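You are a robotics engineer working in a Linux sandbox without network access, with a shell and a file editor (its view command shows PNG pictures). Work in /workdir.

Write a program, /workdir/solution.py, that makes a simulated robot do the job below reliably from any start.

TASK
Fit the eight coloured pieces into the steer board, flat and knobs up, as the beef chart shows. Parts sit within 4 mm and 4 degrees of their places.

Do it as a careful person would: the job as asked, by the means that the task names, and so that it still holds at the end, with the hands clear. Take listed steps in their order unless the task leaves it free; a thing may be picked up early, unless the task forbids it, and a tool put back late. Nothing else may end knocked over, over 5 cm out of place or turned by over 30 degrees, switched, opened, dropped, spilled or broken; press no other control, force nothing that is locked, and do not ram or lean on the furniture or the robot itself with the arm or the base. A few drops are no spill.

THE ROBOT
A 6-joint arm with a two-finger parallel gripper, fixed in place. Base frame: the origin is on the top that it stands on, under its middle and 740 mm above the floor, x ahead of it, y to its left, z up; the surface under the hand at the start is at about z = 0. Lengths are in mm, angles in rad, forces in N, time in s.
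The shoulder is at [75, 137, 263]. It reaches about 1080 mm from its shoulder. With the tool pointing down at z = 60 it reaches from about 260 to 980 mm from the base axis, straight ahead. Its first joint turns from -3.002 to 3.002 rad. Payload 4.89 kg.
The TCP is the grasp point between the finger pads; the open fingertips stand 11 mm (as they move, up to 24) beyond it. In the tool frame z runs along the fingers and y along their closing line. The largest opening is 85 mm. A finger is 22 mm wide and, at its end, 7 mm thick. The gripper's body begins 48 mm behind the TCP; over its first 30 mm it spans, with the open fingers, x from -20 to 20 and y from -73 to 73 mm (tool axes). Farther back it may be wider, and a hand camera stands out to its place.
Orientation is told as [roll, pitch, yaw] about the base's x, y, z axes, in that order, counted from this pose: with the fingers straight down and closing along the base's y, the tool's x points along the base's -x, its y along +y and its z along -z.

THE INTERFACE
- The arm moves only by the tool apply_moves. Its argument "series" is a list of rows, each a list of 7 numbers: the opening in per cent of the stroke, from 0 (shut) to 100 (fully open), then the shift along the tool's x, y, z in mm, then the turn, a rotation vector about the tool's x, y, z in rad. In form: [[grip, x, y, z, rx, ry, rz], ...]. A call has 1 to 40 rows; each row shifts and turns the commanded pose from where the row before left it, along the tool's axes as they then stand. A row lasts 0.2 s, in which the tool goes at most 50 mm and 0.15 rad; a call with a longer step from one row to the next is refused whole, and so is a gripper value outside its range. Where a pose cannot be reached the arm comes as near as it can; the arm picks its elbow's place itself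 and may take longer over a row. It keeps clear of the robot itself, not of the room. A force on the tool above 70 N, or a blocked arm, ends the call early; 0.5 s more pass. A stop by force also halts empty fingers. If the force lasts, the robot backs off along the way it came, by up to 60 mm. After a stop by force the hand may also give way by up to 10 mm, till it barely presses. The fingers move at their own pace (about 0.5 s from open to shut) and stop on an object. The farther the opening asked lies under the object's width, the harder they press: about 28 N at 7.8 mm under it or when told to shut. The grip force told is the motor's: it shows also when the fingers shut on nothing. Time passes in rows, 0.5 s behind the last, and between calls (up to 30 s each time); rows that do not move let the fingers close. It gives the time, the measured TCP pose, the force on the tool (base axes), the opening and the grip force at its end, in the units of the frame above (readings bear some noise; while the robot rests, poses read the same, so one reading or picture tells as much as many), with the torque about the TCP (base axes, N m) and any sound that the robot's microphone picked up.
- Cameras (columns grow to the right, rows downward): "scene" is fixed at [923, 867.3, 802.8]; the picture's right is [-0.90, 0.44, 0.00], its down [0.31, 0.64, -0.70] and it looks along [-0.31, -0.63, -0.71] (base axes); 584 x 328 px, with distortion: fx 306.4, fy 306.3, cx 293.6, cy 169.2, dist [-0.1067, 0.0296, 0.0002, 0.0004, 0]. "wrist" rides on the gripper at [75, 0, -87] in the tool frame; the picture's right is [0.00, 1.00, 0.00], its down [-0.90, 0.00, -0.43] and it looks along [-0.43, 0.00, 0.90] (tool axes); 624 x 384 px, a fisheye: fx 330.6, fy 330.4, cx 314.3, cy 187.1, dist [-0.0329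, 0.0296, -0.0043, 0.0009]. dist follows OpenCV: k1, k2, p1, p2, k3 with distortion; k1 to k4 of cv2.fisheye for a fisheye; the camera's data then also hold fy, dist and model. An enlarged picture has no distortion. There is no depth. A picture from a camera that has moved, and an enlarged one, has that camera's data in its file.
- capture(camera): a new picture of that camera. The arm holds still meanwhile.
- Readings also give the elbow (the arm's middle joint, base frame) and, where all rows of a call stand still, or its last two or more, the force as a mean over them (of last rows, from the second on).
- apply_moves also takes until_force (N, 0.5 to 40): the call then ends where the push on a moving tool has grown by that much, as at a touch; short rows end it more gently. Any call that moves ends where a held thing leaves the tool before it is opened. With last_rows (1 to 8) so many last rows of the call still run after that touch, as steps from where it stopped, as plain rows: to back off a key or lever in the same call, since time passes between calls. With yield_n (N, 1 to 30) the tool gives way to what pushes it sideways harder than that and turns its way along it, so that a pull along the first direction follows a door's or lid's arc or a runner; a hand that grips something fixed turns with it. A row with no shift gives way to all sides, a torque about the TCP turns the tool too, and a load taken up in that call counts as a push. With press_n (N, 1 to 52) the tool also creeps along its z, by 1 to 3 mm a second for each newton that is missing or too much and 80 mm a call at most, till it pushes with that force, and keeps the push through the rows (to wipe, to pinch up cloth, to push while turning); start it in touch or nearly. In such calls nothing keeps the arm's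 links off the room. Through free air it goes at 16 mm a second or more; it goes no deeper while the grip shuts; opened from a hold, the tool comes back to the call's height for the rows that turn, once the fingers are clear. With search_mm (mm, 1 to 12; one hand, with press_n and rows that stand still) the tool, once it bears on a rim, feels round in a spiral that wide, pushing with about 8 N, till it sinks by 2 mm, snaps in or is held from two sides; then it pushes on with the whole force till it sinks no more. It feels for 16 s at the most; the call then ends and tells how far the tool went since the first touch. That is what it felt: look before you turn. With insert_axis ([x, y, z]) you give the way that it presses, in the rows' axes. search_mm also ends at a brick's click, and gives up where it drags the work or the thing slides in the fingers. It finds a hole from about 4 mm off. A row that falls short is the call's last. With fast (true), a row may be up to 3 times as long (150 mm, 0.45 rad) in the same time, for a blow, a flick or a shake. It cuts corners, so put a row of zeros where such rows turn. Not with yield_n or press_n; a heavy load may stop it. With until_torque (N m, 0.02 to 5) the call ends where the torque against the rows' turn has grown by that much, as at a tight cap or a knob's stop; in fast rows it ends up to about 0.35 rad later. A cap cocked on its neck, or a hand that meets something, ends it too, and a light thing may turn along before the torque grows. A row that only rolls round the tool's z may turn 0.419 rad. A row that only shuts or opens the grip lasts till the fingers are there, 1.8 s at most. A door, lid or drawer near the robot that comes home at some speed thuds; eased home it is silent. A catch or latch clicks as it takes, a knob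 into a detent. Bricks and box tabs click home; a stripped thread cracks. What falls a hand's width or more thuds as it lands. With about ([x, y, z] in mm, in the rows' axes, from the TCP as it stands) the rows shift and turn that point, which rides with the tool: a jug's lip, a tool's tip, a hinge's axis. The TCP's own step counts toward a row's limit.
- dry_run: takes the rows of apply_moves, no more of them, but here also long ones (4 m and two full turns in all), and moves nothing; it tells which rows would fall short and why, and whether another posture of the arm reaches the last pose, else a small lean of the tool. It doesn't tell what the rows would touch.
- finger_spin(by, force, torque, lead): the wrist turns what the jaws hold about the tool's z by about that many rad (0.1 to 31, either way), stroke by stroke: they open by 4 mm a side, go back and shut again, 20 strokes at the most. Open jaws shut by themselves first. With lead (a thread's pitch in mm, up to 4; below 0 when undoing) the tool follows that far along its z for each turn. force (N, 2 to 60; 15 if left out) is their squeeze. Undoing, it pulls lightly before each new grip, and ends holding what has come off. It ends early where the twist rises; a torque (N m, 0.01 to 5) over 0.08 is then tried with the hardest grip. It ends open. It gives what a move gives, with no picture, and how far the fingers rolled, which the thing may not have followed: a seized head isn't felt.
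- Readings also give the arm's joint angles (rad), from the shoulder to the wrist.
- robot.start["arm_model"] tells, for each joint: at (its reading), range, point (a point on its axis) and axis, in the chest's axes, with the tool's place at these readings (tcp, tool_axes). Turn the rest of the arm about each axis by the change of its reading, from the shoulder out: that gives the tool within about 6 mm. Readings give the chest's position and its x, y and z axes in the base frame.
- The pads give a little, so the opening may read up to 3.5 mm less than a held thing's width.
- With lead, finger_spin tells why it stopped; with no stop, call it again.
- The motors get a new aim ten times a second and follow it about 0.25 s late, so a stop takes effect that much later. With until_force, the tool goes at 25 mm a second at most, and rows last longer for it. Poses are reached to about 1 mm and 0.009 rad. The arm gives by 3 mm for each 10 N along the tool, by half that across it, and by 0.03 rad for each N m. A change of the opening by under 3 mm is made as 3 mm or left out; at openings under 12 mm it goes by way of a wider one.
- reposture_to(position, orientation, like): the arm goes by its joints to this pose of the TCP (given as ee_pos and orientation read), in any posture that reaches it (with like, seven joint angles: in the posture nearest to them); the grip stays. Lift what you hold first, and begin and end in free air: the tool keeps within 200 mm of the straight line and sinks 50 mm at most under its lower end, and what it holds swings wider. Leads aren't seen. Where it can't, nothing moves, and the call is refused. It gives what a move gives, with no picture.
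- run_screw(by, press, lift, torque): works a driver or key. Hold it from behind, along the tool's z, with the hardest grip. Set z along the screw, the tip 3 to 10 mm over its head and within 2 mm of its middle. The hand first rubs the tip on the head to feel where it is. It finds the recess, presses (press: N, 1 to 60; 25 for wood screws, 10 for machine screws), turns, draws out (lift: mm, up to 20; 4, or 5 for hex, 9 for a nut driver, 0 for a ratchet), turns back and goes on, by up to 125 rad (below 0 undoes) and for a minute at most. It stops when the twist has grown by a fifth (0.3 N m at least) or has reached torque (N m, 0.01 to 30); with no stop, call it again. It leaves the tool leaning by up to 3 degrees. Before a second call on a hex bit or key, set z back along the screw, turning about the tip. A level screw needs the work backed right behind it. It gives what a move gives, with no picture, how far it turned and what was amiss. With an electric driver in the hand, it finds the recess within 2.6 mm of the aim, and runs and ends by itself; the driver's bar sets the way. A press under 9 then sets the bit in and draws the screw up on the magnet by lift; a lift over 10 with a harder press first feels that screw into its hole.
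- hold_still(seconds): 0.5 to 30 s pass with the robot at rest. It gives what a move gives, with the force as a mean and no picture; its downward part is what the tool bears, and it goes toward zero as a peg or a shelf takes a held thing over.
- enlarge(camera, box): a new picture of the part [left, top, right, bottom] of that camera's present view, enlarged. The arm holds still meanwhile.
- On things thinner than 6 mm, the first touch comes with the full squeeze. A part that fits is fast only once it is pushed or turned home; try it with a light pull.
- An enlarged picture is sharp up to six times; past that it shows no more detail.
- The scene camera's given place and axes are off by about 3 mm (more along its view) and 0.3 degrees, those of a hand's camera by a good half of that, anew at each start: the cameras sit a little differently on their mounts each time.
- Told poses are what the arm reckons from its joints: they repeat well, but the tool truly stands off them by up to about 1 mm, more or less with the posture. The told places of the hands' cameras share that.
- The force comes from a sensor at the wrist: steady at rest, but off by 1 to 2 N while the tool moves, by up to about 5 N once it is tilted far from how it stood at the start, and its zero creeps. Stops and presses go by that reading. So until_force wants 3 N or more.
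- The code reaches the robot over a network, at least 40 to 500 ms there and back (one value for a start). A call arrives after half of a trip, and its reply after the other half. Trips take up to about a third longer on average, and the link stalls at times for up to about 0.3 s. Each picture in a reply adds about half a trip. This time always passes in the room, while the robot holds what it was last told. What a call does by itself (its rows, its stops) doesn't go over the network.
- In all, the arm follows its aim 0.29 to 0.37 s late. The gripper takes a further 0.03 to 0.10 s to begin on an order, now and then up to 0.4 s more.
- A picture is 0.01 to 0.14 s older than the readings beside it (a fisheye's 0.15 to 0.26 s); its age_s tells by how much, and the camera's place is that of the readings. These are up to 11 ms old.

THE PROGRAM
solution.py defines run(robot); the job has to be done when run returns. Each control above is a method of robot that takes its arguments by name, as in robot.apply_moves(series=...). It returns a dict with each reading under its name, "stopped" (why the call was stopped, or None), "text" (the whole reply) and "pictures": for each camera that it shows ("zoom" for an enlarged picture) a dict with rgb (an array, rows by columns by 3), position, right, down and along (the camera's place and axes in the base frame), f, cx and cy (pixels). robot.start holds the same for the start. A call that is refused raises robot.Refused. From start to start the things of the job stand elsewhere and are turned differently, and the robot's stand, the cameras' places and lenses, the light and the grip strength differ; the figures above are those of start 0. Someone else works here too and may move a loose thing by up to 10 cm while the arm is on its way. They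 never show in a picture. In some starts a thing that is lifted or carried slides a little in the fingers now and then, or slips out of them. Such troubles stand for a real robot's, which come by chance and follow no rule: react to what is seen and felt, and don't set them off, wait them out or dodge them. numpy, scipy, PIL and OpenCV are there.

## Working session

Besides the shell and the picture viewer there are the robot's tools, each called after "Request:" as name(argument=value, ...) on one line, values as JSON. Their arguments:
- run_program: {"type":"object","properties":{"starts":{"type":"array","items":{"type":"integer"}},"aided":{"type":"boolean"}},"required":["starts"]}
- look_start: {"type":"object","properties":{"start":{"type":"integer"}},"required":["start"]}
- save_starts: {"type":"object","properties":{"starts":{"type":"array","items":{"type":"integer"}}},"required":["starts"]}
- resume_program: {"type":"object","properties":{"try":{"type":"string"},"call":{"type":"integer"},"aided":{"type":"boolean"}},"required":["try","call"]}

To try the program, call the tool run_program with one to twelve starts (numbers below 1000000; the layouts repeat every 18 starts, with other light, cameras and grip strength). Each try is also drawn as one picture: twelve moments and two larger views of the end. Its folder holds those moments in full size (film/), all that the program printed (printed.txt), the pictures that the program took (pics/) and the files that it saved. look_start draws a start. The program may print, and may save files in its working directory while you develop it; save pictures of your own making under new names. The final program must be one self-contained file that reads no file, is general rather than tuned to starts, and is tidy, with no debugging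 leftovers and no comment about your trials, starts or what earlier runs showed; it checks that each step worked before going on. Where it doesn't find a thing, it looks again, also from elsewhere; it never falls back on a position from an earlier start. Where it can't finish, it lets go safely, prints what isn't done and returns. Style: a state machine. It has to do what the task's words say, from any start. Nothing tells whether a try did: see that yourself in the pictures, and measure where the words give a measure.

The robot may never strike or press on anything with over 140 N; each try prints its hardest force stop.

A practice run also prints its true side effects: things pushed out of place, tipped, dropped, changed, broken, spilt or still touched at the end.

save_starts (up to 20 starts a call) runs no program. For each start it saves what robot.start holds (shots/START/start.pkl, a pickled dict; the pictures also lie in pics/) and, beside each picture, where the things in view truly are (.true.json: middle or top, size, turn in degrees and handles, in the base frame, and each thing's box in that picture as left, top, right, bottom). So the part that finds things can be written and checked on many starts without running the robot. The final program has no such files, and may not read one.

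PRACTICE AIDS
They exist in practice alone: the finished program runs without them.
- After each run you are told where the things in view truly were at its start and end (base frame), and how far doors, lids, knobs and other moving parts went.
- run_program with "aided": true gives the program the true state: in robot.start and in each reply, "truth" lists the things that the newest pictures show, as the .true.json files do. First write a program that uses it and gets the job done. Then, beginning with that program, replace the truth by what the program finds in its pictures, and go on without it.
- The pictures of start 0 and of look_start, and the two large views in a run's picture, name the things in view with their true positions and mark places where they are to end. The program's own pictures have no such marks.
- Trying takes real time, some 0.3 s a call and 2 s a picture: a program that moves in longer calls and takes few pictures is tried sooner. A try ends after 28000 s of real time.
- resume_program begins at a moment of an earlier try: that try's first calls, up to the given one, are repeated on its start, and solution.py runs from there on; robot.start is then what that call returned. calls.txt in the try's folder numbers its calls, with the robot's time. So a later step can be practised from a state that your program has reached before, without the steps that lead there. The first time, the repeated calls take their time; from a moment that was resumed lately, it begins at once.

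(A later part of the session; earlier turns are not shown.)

Request:
run_program(starts=[2,3,8,15], aided=true)

```text
start 2: the program ran to its end; ended at 398 s after 287 calls; force stops 0; side effects: none; picture: runs/014_start2/film.png
truly, at the start (base frame, mm): steer board middle [624.0, -192.0, 10.0], turned 82.0 degrees; chuck piece middle [1085.0, -74.0, 16.0], turned 36.0 degrees; rib piece middle [941.0, -59.0, 16.0], turned 33.0 degrees; loin piece middle [371.0, -150.0, 16.0], turned 102.0 degrees; sirloin piece middle [853.0, -66.0, 16.0], turned -175.0 degrees; round piece middle [272.0, 100.0, 16.0], turned -124.0 degrees; flank piece middle [284.0, -344.0, 16.0], turned -157.0 degrees; plate piece middle [294.0, -72.0, 16.0], turned -1.0 degrees; brisket piece middle [852.0, -296.0, 16.0], turned -93.0 degrees; beef chart middle [611.0, 157.0, 133.0], turned 1.0 degrees
truly, at the end (base frame, mm): steer board middle [624.0, -192.0, 10.0], turned 82.0 degrees; chuck piece middle [574.0, -254.0, 26.0], turned 82.0 degrees; rib piece middle [580.0, -196.0, 26.0], turned 82.0 degrees; loin piece middle [588.0, -149.0, 26.0], turned 82.0 degrees; sirloin piece middle [595.0, -104.0, 26.0], turned 82.0 degrees; round piece middle [623.0, -63.0, 26.0], turned 82.0 degrees; flank piece middle [655.0, -124.0, 26.0], turned 82.0 degrees; plate piece middle [645.0, -190.0, 26.0], turned 81.0 degrees; brisket piece middle [638.0, -251.0, 26.0], turned 82.0 degrees; beef chart middle [611.0, 157.0, 133.0], turned 1.0 degrees
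  0. ] [-1.3  0. ]
[331] grasp plate
   width 15.5 [0.9, -0.5, -0.4] [0.2 0.4 0.3]
[339] carry plate
   carry cost 0.12006436863892739 True
[344] lower plate
   sight board 1.0 326 [ 623.7 -193.9   -0.6]
   held 0.94/107 [-0.7  0.6 -0. ] [-0.   0.  -0.4] 0.98/128 [-1.5  1.1  0.4] [1.5 0.4 1.2]
[349] align plate
   sight board 1.0 303 [ 623.8 -193.7   -0.7]
   align [-0.25 -0.2 ] 25.9 -0.15 error 0.42 room 0.8
   kept 0.79 0.69
[351] carry plate
   carry cost 0.11874049612248126 True
[352] lower plate
   sight board 1.0 328 [ 623.7 -194.1   -0.7]
   held 1.00/144 [ 0.5 -0.2 -0. ] [-0.  -0.  -0.7] 1.00/149 [ 0.6 -0.4 -0.3] [-0.9  0.1 -1. ]
[357] align plate
   sight board 1.0 306 [ 623.9 -193.8   -0.7]
   align [0.19 0.03] 26.1 0.16 error 0.3 room 0.8
   kept 0.91 0.77
[359] carry plate
   carry cost 0.11992692297223398 True
[361] lower plate
   sight board 1.0 326 [ 623.9 -193.9   -0.8]
   held 0.99/144 [-0.1  0.4  0. ] [-0.  -0.   0.6] 0.99/147 [-0.2  0.4  0.5] [-0.1  0.4  0.6]
[365] align plate
   sight board 1.0 307 [ 623.7 -193.8   -0.6]
   align [-0.14 -0.02] 26.4 0.12 error 0.23 room 0.8
[365] insert plate
   down 16.9 stopped in row 7: the force on the tool changed by as much as was asked; the commanded pose now lies on the row's line, as far along as the tool got [-0.1, 1.4, -0.2]
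[369] carry plate
   carry cost 0.11892235384464739 True
[371] lower plate
   sight board 1.0 324 [ 623.9 -194.    -1. ]
   held 0.88/119 [ 0.1 -1.   0. ] [-0. -0. -0.] 0.99/142 [ 0.3 -1.   0.7] [-1.7 -0.7 -0.3]
[376] align plate
   sight board 1.0 305 [ 623.6 -194.    -0.5]
   align [-0.87  0.02] 25.7 -0.14 error 0.96 room 0.8
   sight board 1.0 309 [ 623.6 -193.8   -0.5]
   align [ 0.49 -0.08] 25.7 0.06 error 0.54 room 0.8
   sight board 1.0 306 [ 623.9 -193.6   -0.7]
   align [-0.21  0.17] 26.5 -0.04 error 0.3 room 0.8
[384] insert plate
   down 11.4 None [1.1, 1.4, -0.5]
   floor True 10.1 [0.9, 1.0, 0.6] rest [ 0.4 -0.2]
[394] check plate
   board 1.0 619 [ 623.7 -192.6   -0.7] 81.9
   seated chuck 0.88 218 1.0 -2.0 [-0.33 -0.27] -0.24
   seated rib 1.0 214 1.0 -0.7 [-0.37 -0.15] 0.13
   seated loin 0.99 209 1.0 0.0 [-0.17  0.22] -0.02
   seated sirloin 0.97 210 1.0 0.7 [1.49 0.04] 0.32
   seated round 1.0 283 1.0 -0.3 [0.41 0.1 ] -0.02
   seated flank 1.0 221 1.0 -1.3 [ 0.51 -0.01] -0.39
   seated plate 0.99 226 1.0 -1.2 [ 0.22 -0.07] -1.14
   seated brisket 1.0 199 1.0 -0.5 [ 0.09 -0.22] 0.21
[398] inspect plate
[398] finish plate
All eight pieces are in the board.

start 3: the program ran to its end; ended at 393 s after 262 calls; force stops 0; side effects: none; picture: runs/014_start3/film.png
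truly, at the start (base frame, mm): steer board middle [524.0, 126.0, 10.0], turned -144.0 degrees; chuck piece middle [185.0, -160.0, 16.0], turned 142.0 degrees; rib piece middle [509.0, -250.0, 16.0], turned -122.0 degrees; loin piece middle [758.0, 376.0, 16.0], turned -57.0 degrees; sirloin piece middle [370.0, -194.0, 16.0], turned 71.0 degrees; round piece middle [909.0, 406.0, 16.0], turned 10.0 degrees; flank piece middle [811.0, 533.0, 16.0], turned -57.0 degrees; plate piece middle [817.0, 251.0, 16.0], turned -154.0 degrees; brisket piece middle [259.0, -285.0, 16.0], turned -37.0 degrees; beef chart middle [785.0, -105.0, 133.0], turned -130.0 degrees
truly, at the end (base frame, mm): steer board middle [524.0, 126.0, 10.0], turned -144.0 degrees; chuck piece middle [603.0, 132.0, 26.0], turned -144.0 degrees; rib piece middle [557.0, 97.0, 26.0], turned -144.0 degrees; loin piece middle [518.0, 70.0, 26.0], turned -144.0 degrees; sirloin piece middle [482.0, 44.0, 26.0], turned -144.0 degrees; round piece middle [432.0, 35.0, 26.0], turned -144.0 degrees; flank piece middle [454.0, 100.0, 26.0], turned -144.0 degrees; plate piece middle [509.0, 139.0, 26.0], turned -144.0 degrees; brisket piece middle [558.0, 177.0, 26.0], turned -144.0 degrees; beef chart middle [785.0, -105.0, 133.0], turned -130.0 degrees
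] lower flank
   sight board 0.99 561 [523.7 125.6  -0. ]
   held 0.82/137 [1.6 0.4 0. ] [ 0.   0.  -0.8] 1.00/218 [1.6 0.4 1.9] [ 3.   2.3 -0.2]
[329] align flank
   sight board 0.94 486 [524.  125.9   0.2]
   align [0.15 0.04] 26.0 -0.01 error 0.16 room 1.15
   kept 1.0 1.0
[329] insert flank
   down 12.4 None [0.3, 0.4, 0.0]
   floor True 9.4 [0.1, 0.5, 0.8] rest [0.8 0.2]
[339] check flank
   board 0.95 730 [523.1 125.2  -0.8] -144.02
   seated chuck 1.0 230 1.0 1.1 [ 0.51 -0.16] -0.16
   seated rib 1.0 190 1.0 -0.3 [ 0.09 -0.16] 0.07
   seated loin 0.99 208 1.0 -0.5 [0.26 0.07] -0.04
   seated sirloin 1.0 218 1.0 0.0 [-0.27  0.3 ] -0.13
   seated round 1.0 283 1.0 -0.7 [0.45 0.22] -0.15
   seated flank 1.0 221 1.0 -2.0 [0.45 0.08] 0.0
   seated brisket 0.99 197 0.99 -1.0 [-0.39  0.35] 0.12
[343] inspect flank
[343] find plate
   loose plate 2.05 [828.3 245.    1. ] 0.1
[343] approach plate
   grip [145.   0.] 0.0 0.3 False [828.3 245.    0. ] [-153.9    0. ]
   loose plate 2.01 [819.8 245.8  -1.2] 0.1
   grip [145.   0.] 0.0 -1.2 True [819.8 245.8   0. ] [-153.9    0. ]
[348] grasp plate
   width 15.6 [0.4, 0.4, 1.1] [0.1 0.6 0. ]
[358] carry plate
   carry cost 0.0012217027145181043 True
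[362] lower plate
   sight board 0.98 409 [524.  125.5  -0.3]
   held 0.98/228 [ 0.4 -0.5  0. ] [ 0.  -0.  -0.1] 0.99/235 [ 0.4 -0.5  0.1] [ 0.5 -0.3 -0.3]
[366] align plate
   sight board 0.95 287 [524.  125.9   0.1]
   align [0.43 0.45] 25.6 -0.36 error 0.86 room 0.95
   kept 1.0 0.96
   sight board 0.98 292 [523.7 125.8  -0.1]
   align [-0.55 -0.24] 26.3 -0.2 error 0.74 room 0.95
   kept 0.99 0.97
   sight board 0.91 296 [524.  125.9  -0.3]
   align [-1.04  0.26] 26.2 0.41 error 1.35 room 0.95
   kept 0.99 0.96
   sight board 1.0 288 [524.1 126.   -0.2]
   align [0.11 0.01] 25.8 -0.4 error 0.38 room 0.95
   kept 1.0 0.95
[378] insert plate
   down 12.3 None [0.6, 0.4, 0.4]
   floor True 9.8 [0.6, -0.1, 1.0] rest [0.6 0. ]
[389] check plate
   board 1.0 729 [523.  125.1  -0.5] -144.01
   seated chuck 1.0 230 1.0 0.9 [ 0.5  -0.16] -0.15
   seated rib 1.0 190 1.0 -0.4 [ 0.1  -0.16] 0.06
   seated loin 0.97 205 1.0 -0.6 [0.26 0.07] -0.07
   seated sirloin 1.0 217 1.0 0.2 [-0.28  0.3 ] -0.13
   seated round 1.0 283 1.0 -0.6 [0.45 0.22] -0.16
   seated flank 1.0 220 1.0 -1.9 [0.44 0.04] 0.07
   seated plate 0.96 220 0.97 -0.3 [0.02 0.66] 0.16
   seated brisket 1.0 198 0.99 -1.0 [-0.39  0.35] 0.07
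[392] inspect plate
[392] finish plate
All eight pieces are in the board.

start 8: the program ran to its end; ended at 436 s after 299 calls; force stops 0; side effects: none; picture: runs/014_start8/film.png
truly, at the start (base frame, mm): steer board middle [608.0, 188.0, 10.0], turned 36.0 degrees; chuck piece middle [278.0, -25.0, 16.0], turned 54.0 degrees; rib piece middle [409.0, -74.0, 16.0], turned 144.0 degrees; loin piece middle [924.0, 412.0, 16.0], turned 9.0 degrees; sirloin piece middle [351.0, 52.0, 16.0], turned -93.0 degrees; round piece middle [1068.0, 275.0, 16.0], turned 47.0 degrees; flank piece middle [752.0, 429.0, 16.0], turned -69.0 degrees; plate piece middle [914.0, 266.0, 16.0], turned -54.0 degrees; brisket piece middle [539.0, -198.0, 16.0], turned -102.0 degrees; beef chart middle [796.0, -29.0, 133.0], turned -131.0 degrees
truly, at the end (base frame, mm): steer board middle [608.0, 188.0, 10.0], turned 36.0 degrees; chuck piece middle [529.0, 181.0, 26.0], turned 36.0 degrees; rib piece middle [574.0, 217.0, 26.0], turned 36.0 degrees; loin piece middle [614.0, 244.0, 26.0], turned 36.0 degrees; sirloin piece middle [649.0, 271.0, 26.0], turned 36.0 degrees; round piece middle [1108.0, 220.0, 16.0], turned 48.0 degrees; flank piece middle [678.0, 214.0, 26.0], turned 36.0 degrees; plate piece middle [624.0, 176.0, 26.0], turned 36.0 degrees; brisket piece middle [575.0, 137.0, 26.0], turned 36.0 degrees; beef chart middle [796.0, -29.0, 133.0], turned -131.0 degrees

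   seated brisket 1.0 198 1.0 0.0 [ 0.33 -0.57] 0.28
[411] inspect round
[411] find round
   loose round 2.05 [1101.3  228.2   -1.8] 0.3
[411] approach round
Setback with the round: its knob is out of reach
[411] recover round
[415] check round
   board 0.97 798 [605.5 187.8  -4.4] 36.04
   seated chuck 1.0 250 1.0 -1.2 [-0.22 -0.71] -0.3
   seated rib 1.0 214 1.0 -1.1 [-0.43 -0.03] 0.2
   seated loin 1.0 211 1.0 -1.2 [0.08 0.19] 0.03
   seated sirloin 1.0 178 0.99 -0.4 [-0.11  0.54] 0.28
   seated flank 1.0 220 1.0 -1.2 [ 1.08 -0.05] 0.06
   seated plate 1.0 228 1.0 -0.6 [0.31 0.25] 0.28
   seated brisket 1.0 198 1.0 -0.1 [ 0.34 -0.57] 0.28
[417] inspect round
[417] find round
   loose round 2.05 [1101.3  228.2   -1.8] 0.3
[417] approach round
Setback with the round: its knob is out of reach
[417] recover round
[421] check round
   board 0.97 812 [605.6 187.9  -4.4] 36.05
   seated chuck 1.0 249 1.0 -1.4 [-0.24 -0.7 ] -0.28
   seated rib 1.0 214 1.0 -1.2 [-0.42 -0.02] 0.2
   seated loin 1.0 211 1.0 -1.1 [0.06 0.2 ] 0.02
   seated sirloin 1.0 180 1.0 -0.1 [-0.15  0.57] 0.32
   seated flank 1.0 220 1.0 -1.2 [ 1.07 -0.03] 0.07
   seated plate 1.0 229 1.0 -0.6 [0.29 0.24] 0.23
   seated brisket 1.0 198 1.0 -0.0 [ 0.32 -0.57] 0.28
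[423] inspect round
[423] find round
   loose round 2.05 [1101.3  228.2   -1.8] 0.3
[423] approach round
Setback with the round: its knob is out of reach
[423] recover round
[428] check round
   board 0.97 793 [605.7 187.8  -4.6] 36.05
   seated chuck 1.0 250 1.0 -1.5 [-0.23 -0.7 ] -0.3
   seated rib 1.0 214 1.0 -1.1 [-0.42 -0.03] 0.21
   seated loin 1.0 211 1.0 -1.1 [0.08 0.19] 0.04
   seated sirloin 1.0 180 1.0 -0.0 [-0.16  0.59] 0.34
   seated flank 1.0 220 1.0 -1.1 [ 1.07 -0.04] 0.06
   seated plate 1.0 228 1.0 -0.6 [0.3  0.25] 0.28
   seated brisket 1.0 198 1.0 -0.1 [ 0.33 -0.57] 0.28
[430] inspect round
[430] find round
   loose round 2.05 [1101.3  228.2   -1.7] 0.3
[430] approach round
Setback with the round: its knob is out of reach
[430] recover round
[433] check round
   board 0.97 799 [605.5 187.7  -4.5] 36.04
   seated chuck 1.0 250 1.0 -1.5 [-0.22 -0.71] -0.32
   seated rib 1.0 214 1.0 -1.1 [-0.42 -0.04] 0.19
   seated loin 1.0 211 1.0 -1.2 [0.06 0.19] 0.05
   seated sirloin 1.0 179 1.0 -0.1 [-0.18  0.58] 0.44
   seated flank 1.0 220 1.0 -1.2 [ 1.08 -0.05] 0.06
   seated plate 1.0 228 1.0 -0.6 [0.31 0.25] 0.27
   seated brisket 1.0 198 1.0 -0.0 [ 0.34 -0.57] 0.28
[436] inspect round
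[436] finish round
Not fitted: round

start 15: the program ran to its end; ended at 385 s after 287 calls; force stops 0; side effects: none; picture: runs/014_start15/film.png
truly, at the start (base frame, mm): steer board middle [401.0, 17.0, 10.0], turned -42.0 degrees; chuck piece middle [805.0, -262.0, 16.0], turned 176.0 degrees; rib piece middle [615.0, -181.0, 16.0], turned -121.0 degrees; loin piece middle [49.0, 167.0, 16.0], turned -126.0 degrees; sirloin piece middle [717.0, -53.0, 16.0], turned -67.0 degrees; round piece middle [171.0, 493.0, 16.0], turned 139.0 degrees; flank piece middle [77.0, 374.0, 16.0], turned 41.0 degrees; plate piece middle [205.0, 264.0, 16.0], turned -83.0 degrees; brisket piece middle [866.0, -42.0, 16.0], turned -59.0 degrees; beef chart middle [659.0, 252.0, 133.0], turned -40.0 degrees
truly, at the end (base frame, mm): steer board middle [401.0, 17.0, 10.0], turned -42.0 degrees; chuck piece middle [378.0, 92.0, 26.0], turned -42.0 degrees; rib piece middle [423.0, 54.0, 26.0], turned -42.0 degrees; loin piece middle [457.0, 21.0, 26.0], turned -42.0 degrees; sirloin piece middle [490.0, -8.0, 26.0], turned -42.0 degrees; round piece middle [508.0, -55.0, 26.0], turned -42.0 degrees; flank piece middle [440.0, -47.0, 26.0], turned -42.0 degrees; plate piece middle [391.0, -2.0, 26.0], turned -42.0 degrees; brisket piece middle [344.0, 39.0, 26.0], turned -42.0 degrees; beef chart middle [659.0, 252.0, 133.0], turned -40.0 degrees
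] [-0.3  0.1 -0. ]
[318] align flank
   sight board 0.9 274 [401.8  16.4   0.3]
   align [-0.19  0.35] 26.7 -0.05 error 0.43 room 0.94
   kept 1.0 0.98
   sight board 0.9 273 [401.8  16.4   0.2]
   align [-0.14  0.45] 26.7 -0.17 error 0.58 room 0.94
   kept 1.0 0.98
   sight board 0.9 271 [402.   16.5   0.3]
   align [-0.12 -0.46] 26.2 0.1 error 0.54 room 0.94
   kept 0.99 0.96
   sight board 0.9 270 [401.7  16.2   0.3]
   align [-0.23 -0.21] 27.2 -0.27 error 0.48 room 0.94
   kept 0.99 0.96
[333] insert flank
   down 11.3 None [0.2, -0.2, -0.5]
   floor True 10.1 [0.2, 0.2, 0.9] rest [1. 0.]
[343] check flank
   board 0.95 706 [401.4  18.9  -0.5] -42.43
   seated chuck 1.0 249 1.0 -0.3 [ 0.09 -0.66] 0.26
   seated rib 1.0 214 1.0 -0.1 [ 1.05 -0.  ] 0.36
   seated loin 1.0 211 1.0 -1.1 [ 0.92 -0.37] -0.04
   seated sirloin 1.0 178 1.0 -0.2 [0.57 0.13] 0.01
   seated round 1.0 276 1.0 -0.7 [ 0.63 -0.06] 0.06
   seated flank 0.88 194 0.95 -2.0 [0.67 0.34] 0.08
   seated brisket 0.99 196 0.98 -0.8 [-0.36 -0.3 ] 0.18
[347] inspect flank
[347] find plate
   loose plate 1.76 [198.9 264.2  -7.7] 1.1
[347] approach plate
   grip [115.  10.] 0.0 0.5 False [198.9 264.2   0. ] [-81.6   0. ]
   loose plate 2.02 [211.1 266.5  -1.6] 0.1
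   grip [115.  10.] 0.0 -1.0 True [211.1 266.5   0. ] [-83.4   0. ]
[352] grasp plate
   width 15.5 [0.5, -0.1, -0.5] [-0.5 -0.1 -0. ]
[361] carry plate
   carry cost 0.15218728341891127 True
[365] lower plate
   sight board 0.99 560 [400.4  19.   -0.4]
   held 1.00/199 [-0.6 -0.3  0. ] [ 0.  -0.   0.2] 1.00/201 [-0.6 -0.4  0.2] [ 0.1 -0.4  0.1]
[369] align plate
   sight board 0.94 477 [400.5  18.7  -0.4]
   align [-0.05  0.6 ] 26.1 -0.11 error 0.67 room 0.9
   kept 1.0 0.96
   sight board 0.95 476 [400.6  18.7  -0.4]
   align [-0.06 -0.12] 25.9 -0.05 error 0.17 room 0.9
   kept 1.0 0.96
[373] insert plate
   down 12.1 None [0.8, 0.0, -0.4]
   floor True 9.4 [1.1, 0.2, 0.2] rest [ 0.  -0.2]
[382] check plate
   board 1.0 728 [401.1  19.2  -0.7] -42.41
   seated chuck 1.0 234 1.0 -0.3 [ 0.11 -0.69] 0.27
   seated rib 1.0 190 1.0 -0.1 [ 0.99 -0.02] 0.35
   seated loin 0.99 208 0.99 -0.8 [ 0.94 -0.38] -0.14
   seated sirloin 1.0 211 1.0 -0.2 [0.53 0.14] 0.03
   seated round 1.0 283 1.0 -0.8 [ 0.62 -0.06] 0.07
   seated flank 0.91 201 0.95 -2.1 [0.65 0.38] 0.06
   seated plate 1.0 228 1.0 -0.7 [ 0.09 -0.15] 0.03
   seated brisket 0.99 197 0.99 -0.8 [-0.34 -0.3 ] 0.23
[385] inspect plate
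[385] finish plate
All eight pieces are in the board.
```

```bash
cd /workdir; head -40 runs/014_start8/printed.txt | cut -c1-200; grep -c Setback runs/014_*/printed.txt; grep Setback runs/014_start{2,3,15}/printed.txt; head -40 runs/014_start8/calls.txt
```

```text
[0] survey None
   chart 1.0 795 [ 1.87  4.73 -4.5 ]
[7] check None
   board 0.89 884 [608.8 188.2  -4.3] 36.03
[11] inspect None
[11] find round
   loose round 2.04 [1062.1  281.9   -2.1] 0.4
[11] approach round
   grip [120.  42.] 1.0 15.1 False [1062.1  281.9    0. ] [47.3  0. ]
   loose round 2.04 [1064.8  277.    -5.1] 0.1
   grip [120.  42.] 1.0 14.5 True [1064.8  277.     0. ] [47.1  0. ]
[22] grasp round
   width 0.0 [1.7, -1.0, -0.4] [ 0.5  0.8 -0.3]
Setback with the round: the fingers missed the knob
[29] recover round
[37] check round
   board 0.9 976 [605.9 187.3  -4.6] 36.05
[42] inspect round
[42] find round
   loose round 2.05 [1101.3  228.2   -1.7] 0.3
[42] approach round
Setback with the round: its knob is out of reach
[42] recover round
[45] check round
   board 0.9 982 [605.7 187.6  -4.3] 36.06
[48] inspect round
[48] find round
   loose round 2.05 [1101.3  228.2   -1.8] 0.3
[48] approach round
Setback with the round: its knob is out of reach
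[48] recover round
[51] check round
   board 0.9 983 [605.7 187.6  -4.3] 36.06
[54] inspect round
[54] find chuck
   loose chuck 2.0 [273.  -16.3  -1.2] 0.2
[54] approach chuck
   grip [300.  20.] 0.0 1.5 False [273.  -16.3   0. ] [54.  0.]
   loose chuck 2.05 [273.2 -18.2  -5.1] 0.1
   grip [300.  20.] 0.0 0.0 True [273.2 -18.2   0. ] [53.7  0. ]
runs/014_start15/printed.txt:1
runs/014_start2/printed.txt:0
runs/014_start3/printed.txt:1
runs/014_start8/printed.txt:8
runs/014_start3/printed.txt:Setback with the sirloin: the fingers missed the knob
runs/014_start15/printed.txt:Setback with the round: the fingers missed the knob
1 2.0 s apply_moves
2 2.2 s capture
3 2.7 s capture
4 3.9 s dry_run
5 7.0 s apply_moves
6 7.2 s enlarge
7 7.6 s dry_run
8 10.7 s apply_moves
9 10.9 s enlarge
10 11.4 s capture
11 12.0 s enlarge
12 12.6 s dry_run
13 21.5 s apply_moves
14 21.7 s enlarge
15 22.4 s dry_run
16 24.5 s apply_moves
17 26.8 s apply_moves
18 28.1 s apply_moves
19 29.1 s apply_moves
20 30.6 s apply_moves
21 31.7 s apply_moves
22 33.3 s apply_moves
23 35.2 s apply_moves
24 36.3 s apply_moves
25 37.3 s apply_moves
26 37.5 s dry_run
27 41.6 s apply_moves
28 41.8 s enlarge
29 42.3 s capture
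30 42.8 s enlarge
31 44.3 s apply_moves
32 45.4 s apply_moves
33 45.6 s dry_run
34 47.5 s apply_moves
35 47.7 s enlarge
36 48.2 s capture
37 48.7 s enlarge
38 50.3 s apply_moves
39 51.3 s apply_moves
40 51.6 s dry_run
```

View /workdir/runs/014_start8/film.png

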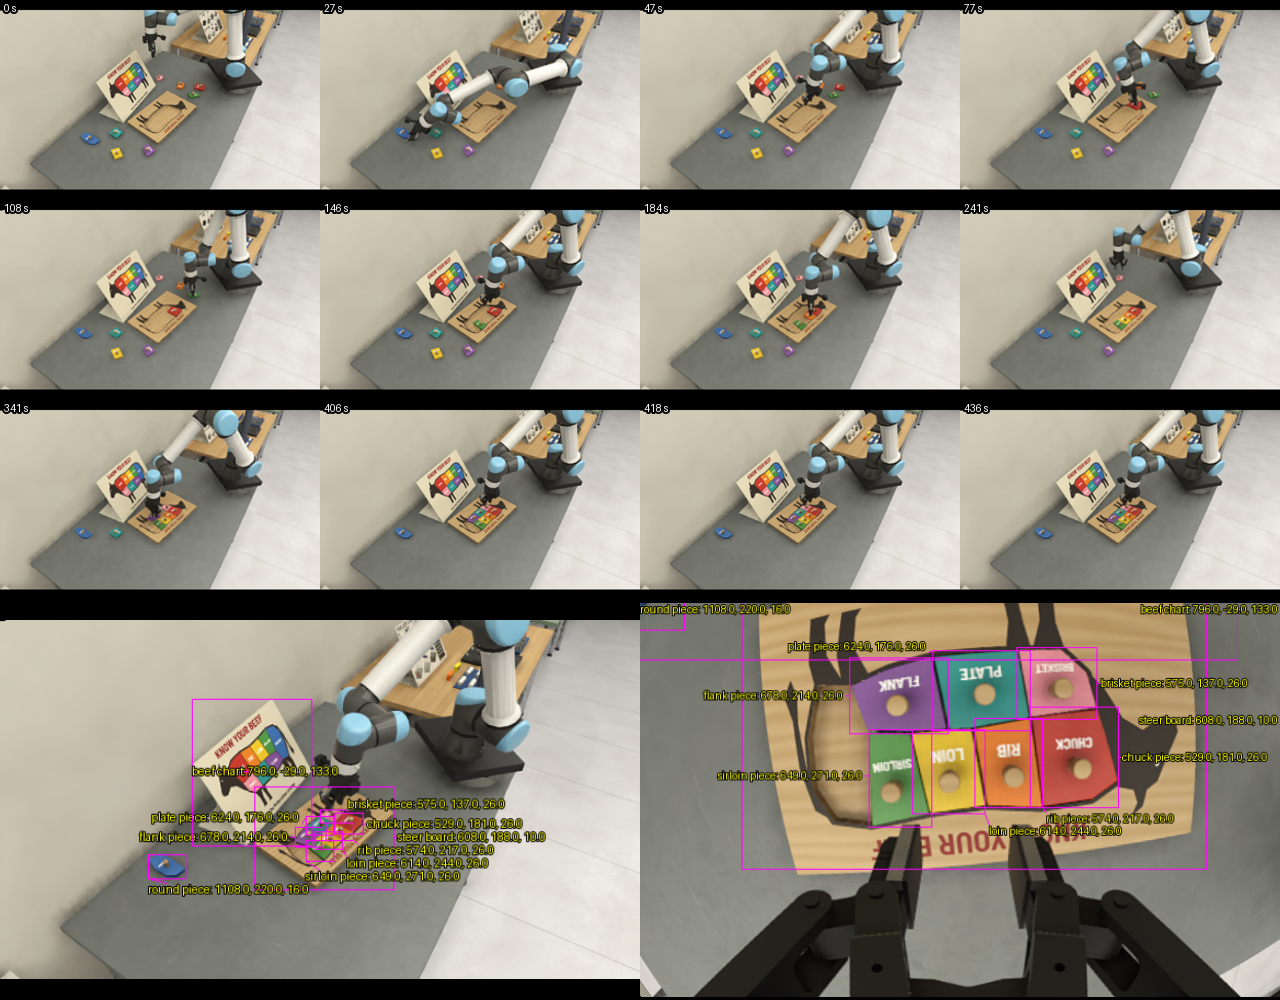

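```bash
cd /workdir/dev; ls; wc -l p*.py; cat p1*.py
```

```text
base.py
build.sh
c1.py
c2.py
c3.py
c4.py
c5.py
c6.py
e1.py
e2.py
e3.py
e4.py
e5.py
e6.py
layout.pkl
layout.py
layouts.pkl
lib.py
meas.py
p1.py
p2.py
p2_old.txt
p3.py
p4.py
p5.py
polys.pkl
show.py
t.py
t_far.py
t_plan.py
t_scene.py
v1.py
v2.py
v3.py
v4.py
v5.py
  205 p1.py
  520 p2.py
  262 p3.py
  136 p4.py
  474 p5.py
 1597 total
"""Fit the eight knobbed pieces into the steer board, as the beef chart shows them.

Lengths are in mm and angles in rad. A pose is a 4 x 4 matrix in the base frame.
"""
from collections import Counter

import cv2
import numpy as np
from scipy import ndimage
from scipy.spatial.transform import Rotation

# --------------------------------------------------------------------------- poses

DOWN = np.diag([-1.0, 1.0, -1.0])
UP = np.array([0.0, 0.0, 1.0])


def wrap(angle):
    return (angle + np.pi) % (2 * np.pi) - np.pi


def unit(v):
    return v / (np.linalg.norm(v, axis=-1, keepdims=True) + 1e-12)


def turn(axis, angle):
    """Rotation matrices about a base axis (0, 1 or 2), for one angle or many."""
    c, s = np.cos(angle), np.sin(angle)
    i, j = (axis + 1) % 3, (axis + 2) % 3
    m = np.zeros(np.shape(angle) + (3, 3))
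    m[..., axis, axis] = 1
    m[..., i, i], m[..., i, j], m[..., j, i], m[..., j, j] = c, -s, s, c
    return m


def make_pose(position, rotation):
    pose = np.eye(4)
    pose[:3, :3], pose[:3, 3] = rotation, position
    return pose


def flat_pose(x, y, z, yaw=0.0):
    return make_pose([x, y, z], turn(2, yaw))


def shifted(pose, shift):
    return make_pose(pose[:3, 3] + shift, pose[:3, :3])


def inverse(pose):
    return np.linalg.inv(pose)


def apply(pose, points):
    return points @ pose[:3, :3].T + pose[:3, 3]


def yaw_of(pose):
    return np.arctan2(pose[1, 0] - pose[0, 1], pose[0, 0] + pose[1, 1])


def tilt_of(pose):
    return np.arccos(np.clip(pose[2, 2], -1, 1))


def levelled(pose, z):
    return flat_pose(pose[0, 3], pose[1, 3], z, yaw_of(pose))


def apart(a, b, radius):
    """How far a thing of this radius moves at most, from one pose to another."""
    return np.linalg.norm(b[:3, 3] - a[:3, 3]) + radius * np.linalg.norm(rotation_between(a, b))


def rotation_between(a, b):
    """The rotation vector that leads from pose a to pose b, in the axes of a."""
    return Rotation.from_matrix(a[:3, :3].T @ b[:3, :3]).as_rotvec()


# --------------------------------------------------------------------------- polygons

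def at_height(xy, z):
    xy = np.asarray(xy, float)
    return np.concatenate([xy, np.broadcast_to(np.asarray(z, float)[..., None], xy.shape[:-1] + (1,))], -1)


def side_normals(polygon):
    """Outward normals of the sides of an anticlockwise polygon."""
    along = unit(np.roll(polygon, -1, 0) - polygon)
    return np.c_[along[:, 1], -along[:, 0]]


def grown(polygon, by):
    after = side_normals(polygon)
    before = np.roll(after, 1, 0)
    return polygon + by * (after + before) / (1 + (after * before).sum(1))[:, None]


def outline_points(polygon, step, end_gap=0.0):
    """Points along a polygon's sides, with their outward normals."""
    points, normals = [], []
    for a, b, normal in zip(polygon, np.roll(polygon, -1, 0), side_normals(polygon)):
        length = np.linalg.norm(b - a)
        if length > 2 * end_gap:
            along = np.linspace(end_gap, length - end_gap, int(length / step) + 2)
            points.append(a + along[:, None] * (b - a) / length)
            normals.append(np.tile(normal, (len(along), 1)))
    return np.concatenate(points), np.concatenate(normals)


def depth_in(polygon, points):
    """How far points lie inside a polygon; below zero outside."""
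    a, side = polygon, np.roll(polygon, -1, 0) - polygon
    rel = np.asarray(points)[..., None, :2] - a
    t = np.clip((rel * side).sum(-1) / (side * side).sum(-1), 0, 1)
    distance = np.linalg.norm(rel - t[..., None] * side, axis=-1).min(-1)
    spans = (rel[..., 1] < 0) != (rel[..., 1] < side[:, 1])
    left = (side[:, 0] * rel[..., 1] > side[:, 1] * rel[..., 0]) == (side[:, 1] > 0)
    return np.where((spans & left).sum(-1) % 2 == 1, distance, -distance)


def grid_in(polygon, step, margin):
    low, high = polygon.min(0), polygon.max(0)
    grid = np.mgrid[low[0]:high[0]:step, low[1]:high[1]:step].reshape(2, -1).T
    return grid[depth_in(polygon, grid) > margin]


def rectangle(x0, y0, x1, y1):
    return np.array([(x0, y0), (x1, y0), (x1, y1), (x0, y1)], float)


# --------------------------------------------------------------------------- the puzzle
# The board's frame lies under its middle; x runs to the steer's tail and y to its back.

CORNERS = dict(A=(-105, 64), B=(-80, 78), C=(-35, 80), D=(11, 73), E=(57, 75), F=(108, 81), G=(142, 74),
               H=(156, 46), I=(153, 1), J=(138, -42), K=(108, -36), L=(75, -45), M=(40, -50), N=(-26, -48.7),
               O=(-62, -48), P=(-82, -28), Q=(-88, 2), R=(-30, 6), S=(16, 10), T=(34, 9.25), U=(64, 8), V=(98, 2))
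CUTS = dict(chuck="QRCBA", rib="RSDC", loin="SUED", sirloin="UVFE", round="KJIHGFV", flank="MLKVUT",
            plate="NMTSR", brisket="PONRQ")
HEAD = np.array([(-95.7, 66.7), (-122.3, 74.1), (-126.4, 86.0), (-120.1, 98.1), (-132.2, 90.0), (-136.3, 75.0),
                 (-147.5, 68.5), (-157.9, 48.2), (-172.0, 23.8), (-169.5, 13.1), (-156.1, 9.0), (-132.5, 20.9),
                 (-112.4, 10.3), (-96.2, -16.0), (-83.5, -28.5)])
LEGS = [np.array(leg) for leg in (
    [(-64.9, -47.9), (-59.9, -73.3), (-60.8, -93.5), (-66.1, -102.2), (-47.9, -102.2), (-47, -74.1), (-38, -49.9)],
    [(-36.9, -49.9), (-33.2, -71.9), (-31.0, -93.9), (-35.0, -101.2), (-19.0, -101.2), (-21, -73.7), (-16.7, -49.9)],
    [(91.9, -40.4), (103.9, -68.0), (100.2, -93.9), (95.0, -101.2), (112.2, -101.2), (119.2, -63.9), (116.5, -40.2)],
    [(115.2, -40.2), (128.0, -65.8), (128.1, -93.9), (123.1, -102.2), (141.0, -102.2), (145.1, -62), (141.1, -40.2)])]
TAIL = np.array([(154.5, 52.4), (159.7, 16.8), (161.0, -14.6), (159.1, -36.1), (164.1, -52.0), (172.1, -37.9),
                 (166.0, -15.8), (166.3, 26.0), (158.3, 63.9), (144.4, 73.2)])
BODY = np.array([CORNERS[c] for c in "AQPONMLKJIHGFEDCB"], float)
PLAY = 0.55                     # each piece is this much smaller than its cut, the recess this much larger
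RECESS, RIM = grown(BODY, PLAY), grown(BODY, 4.0)
BOARD_OUTLINE = rectangle(-195, -125, 195, 125)
BOARD_TOP, RECESS_FLOOR = 20.0, 10.0
THICKNESS, EDGE_RADIUS = 12.0, 0.8
KNOB_TOP, KNOB_RADIUS, KNOB_ROUNDING = 32.0, 8.0, 2.3

# The chart's frame lies under the middle of its foot; its face leans back toward +y.
CHART_HALF_WIDTH, CHART_HALF_DEPTH, CHART_HEIGHT, CHART_SLOPE = 210.0, 100.0, 266.0, np.pi / 3
CHART_SCALE, CHART_PRINT_HEIGHT = 1.05, 136.0


def on_chart(xy):
    """Where points of the steer's drawing lie on the chart's face."""
    z = CHART_PRINT_HEIGHT + CHART_SCALE * xy[:, 1] * np.sin(CHART_SLOPE)
    return np.c_[CHART_SCALE * xy[:, 0], z / np.tan(CHART_SLOPE) - CHART_HALF_DEPTH, z]


class Shape:
    """A piece. Its frame lies on its underside, below the knob, with the board's axes."""

    def __init__(self, name):
        self.name = name
        self.cut = np.array([CORNERS[c] for c in CUTS[name]], float)
        moments = cv2.moments(self.cut.astype(np.float32))
        self.area = moments["m00"]
        self.home = np.array([moments["m10"], moments["m01"]]) / self.area + (0, 6)
        self.outline = grown(self.cut, -PLAY) - self.home
        self.seat = flat_pose(*self.home, RECESS_FLOOR)
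        self.radius = np.linalg.norm(self.outline, axis=1).max()
        self.corners = np.r_[at_height(self.outline, 0), at_height(self.outline, THICKNESS)]
        self.edge, self.normal = outline_points(self.outline, 1.2, 2.0)
        self.face = at_height(grid_in(self.outline, 3.0, 2.0), THICKNESS)
        self.label = at_height(grid_in(rectangle(-10, -23, 10, -14), 1.0, 0), THICKNESS)
        self.knob = at_height(grid_in(rectangle(-4, -4, 4, 4), 1.5, 0), KNOB_TOP)


SHAPES = {name: Shape(name) for name in CUTS}


def print_edges():
    """Points on the edges of the dark steer print, with normals that point from dark to light."""
    parts = [RIM, HEAD, TAIL] + LEGS
    points, normals = [], []
    for part in parts:
        p, n = outline_points(part, 2.0, 2.0)
        free = np.all([depth_in(other, p + 1.5 * n) < -1 for other in parts if other is not part], 0)
        points.append(p[free])
        normals.append(n[free])
    outer = sum(map(len, points))
    p, n = outline_points(RECESS, 2.0, 2.0)
    return np.concatenate(points + [p]), np.concatenate(normals + [-n]), outer


PRINT_EDGE, PRINT_NORMAL, OUTER_EDGES = print_edges()
```

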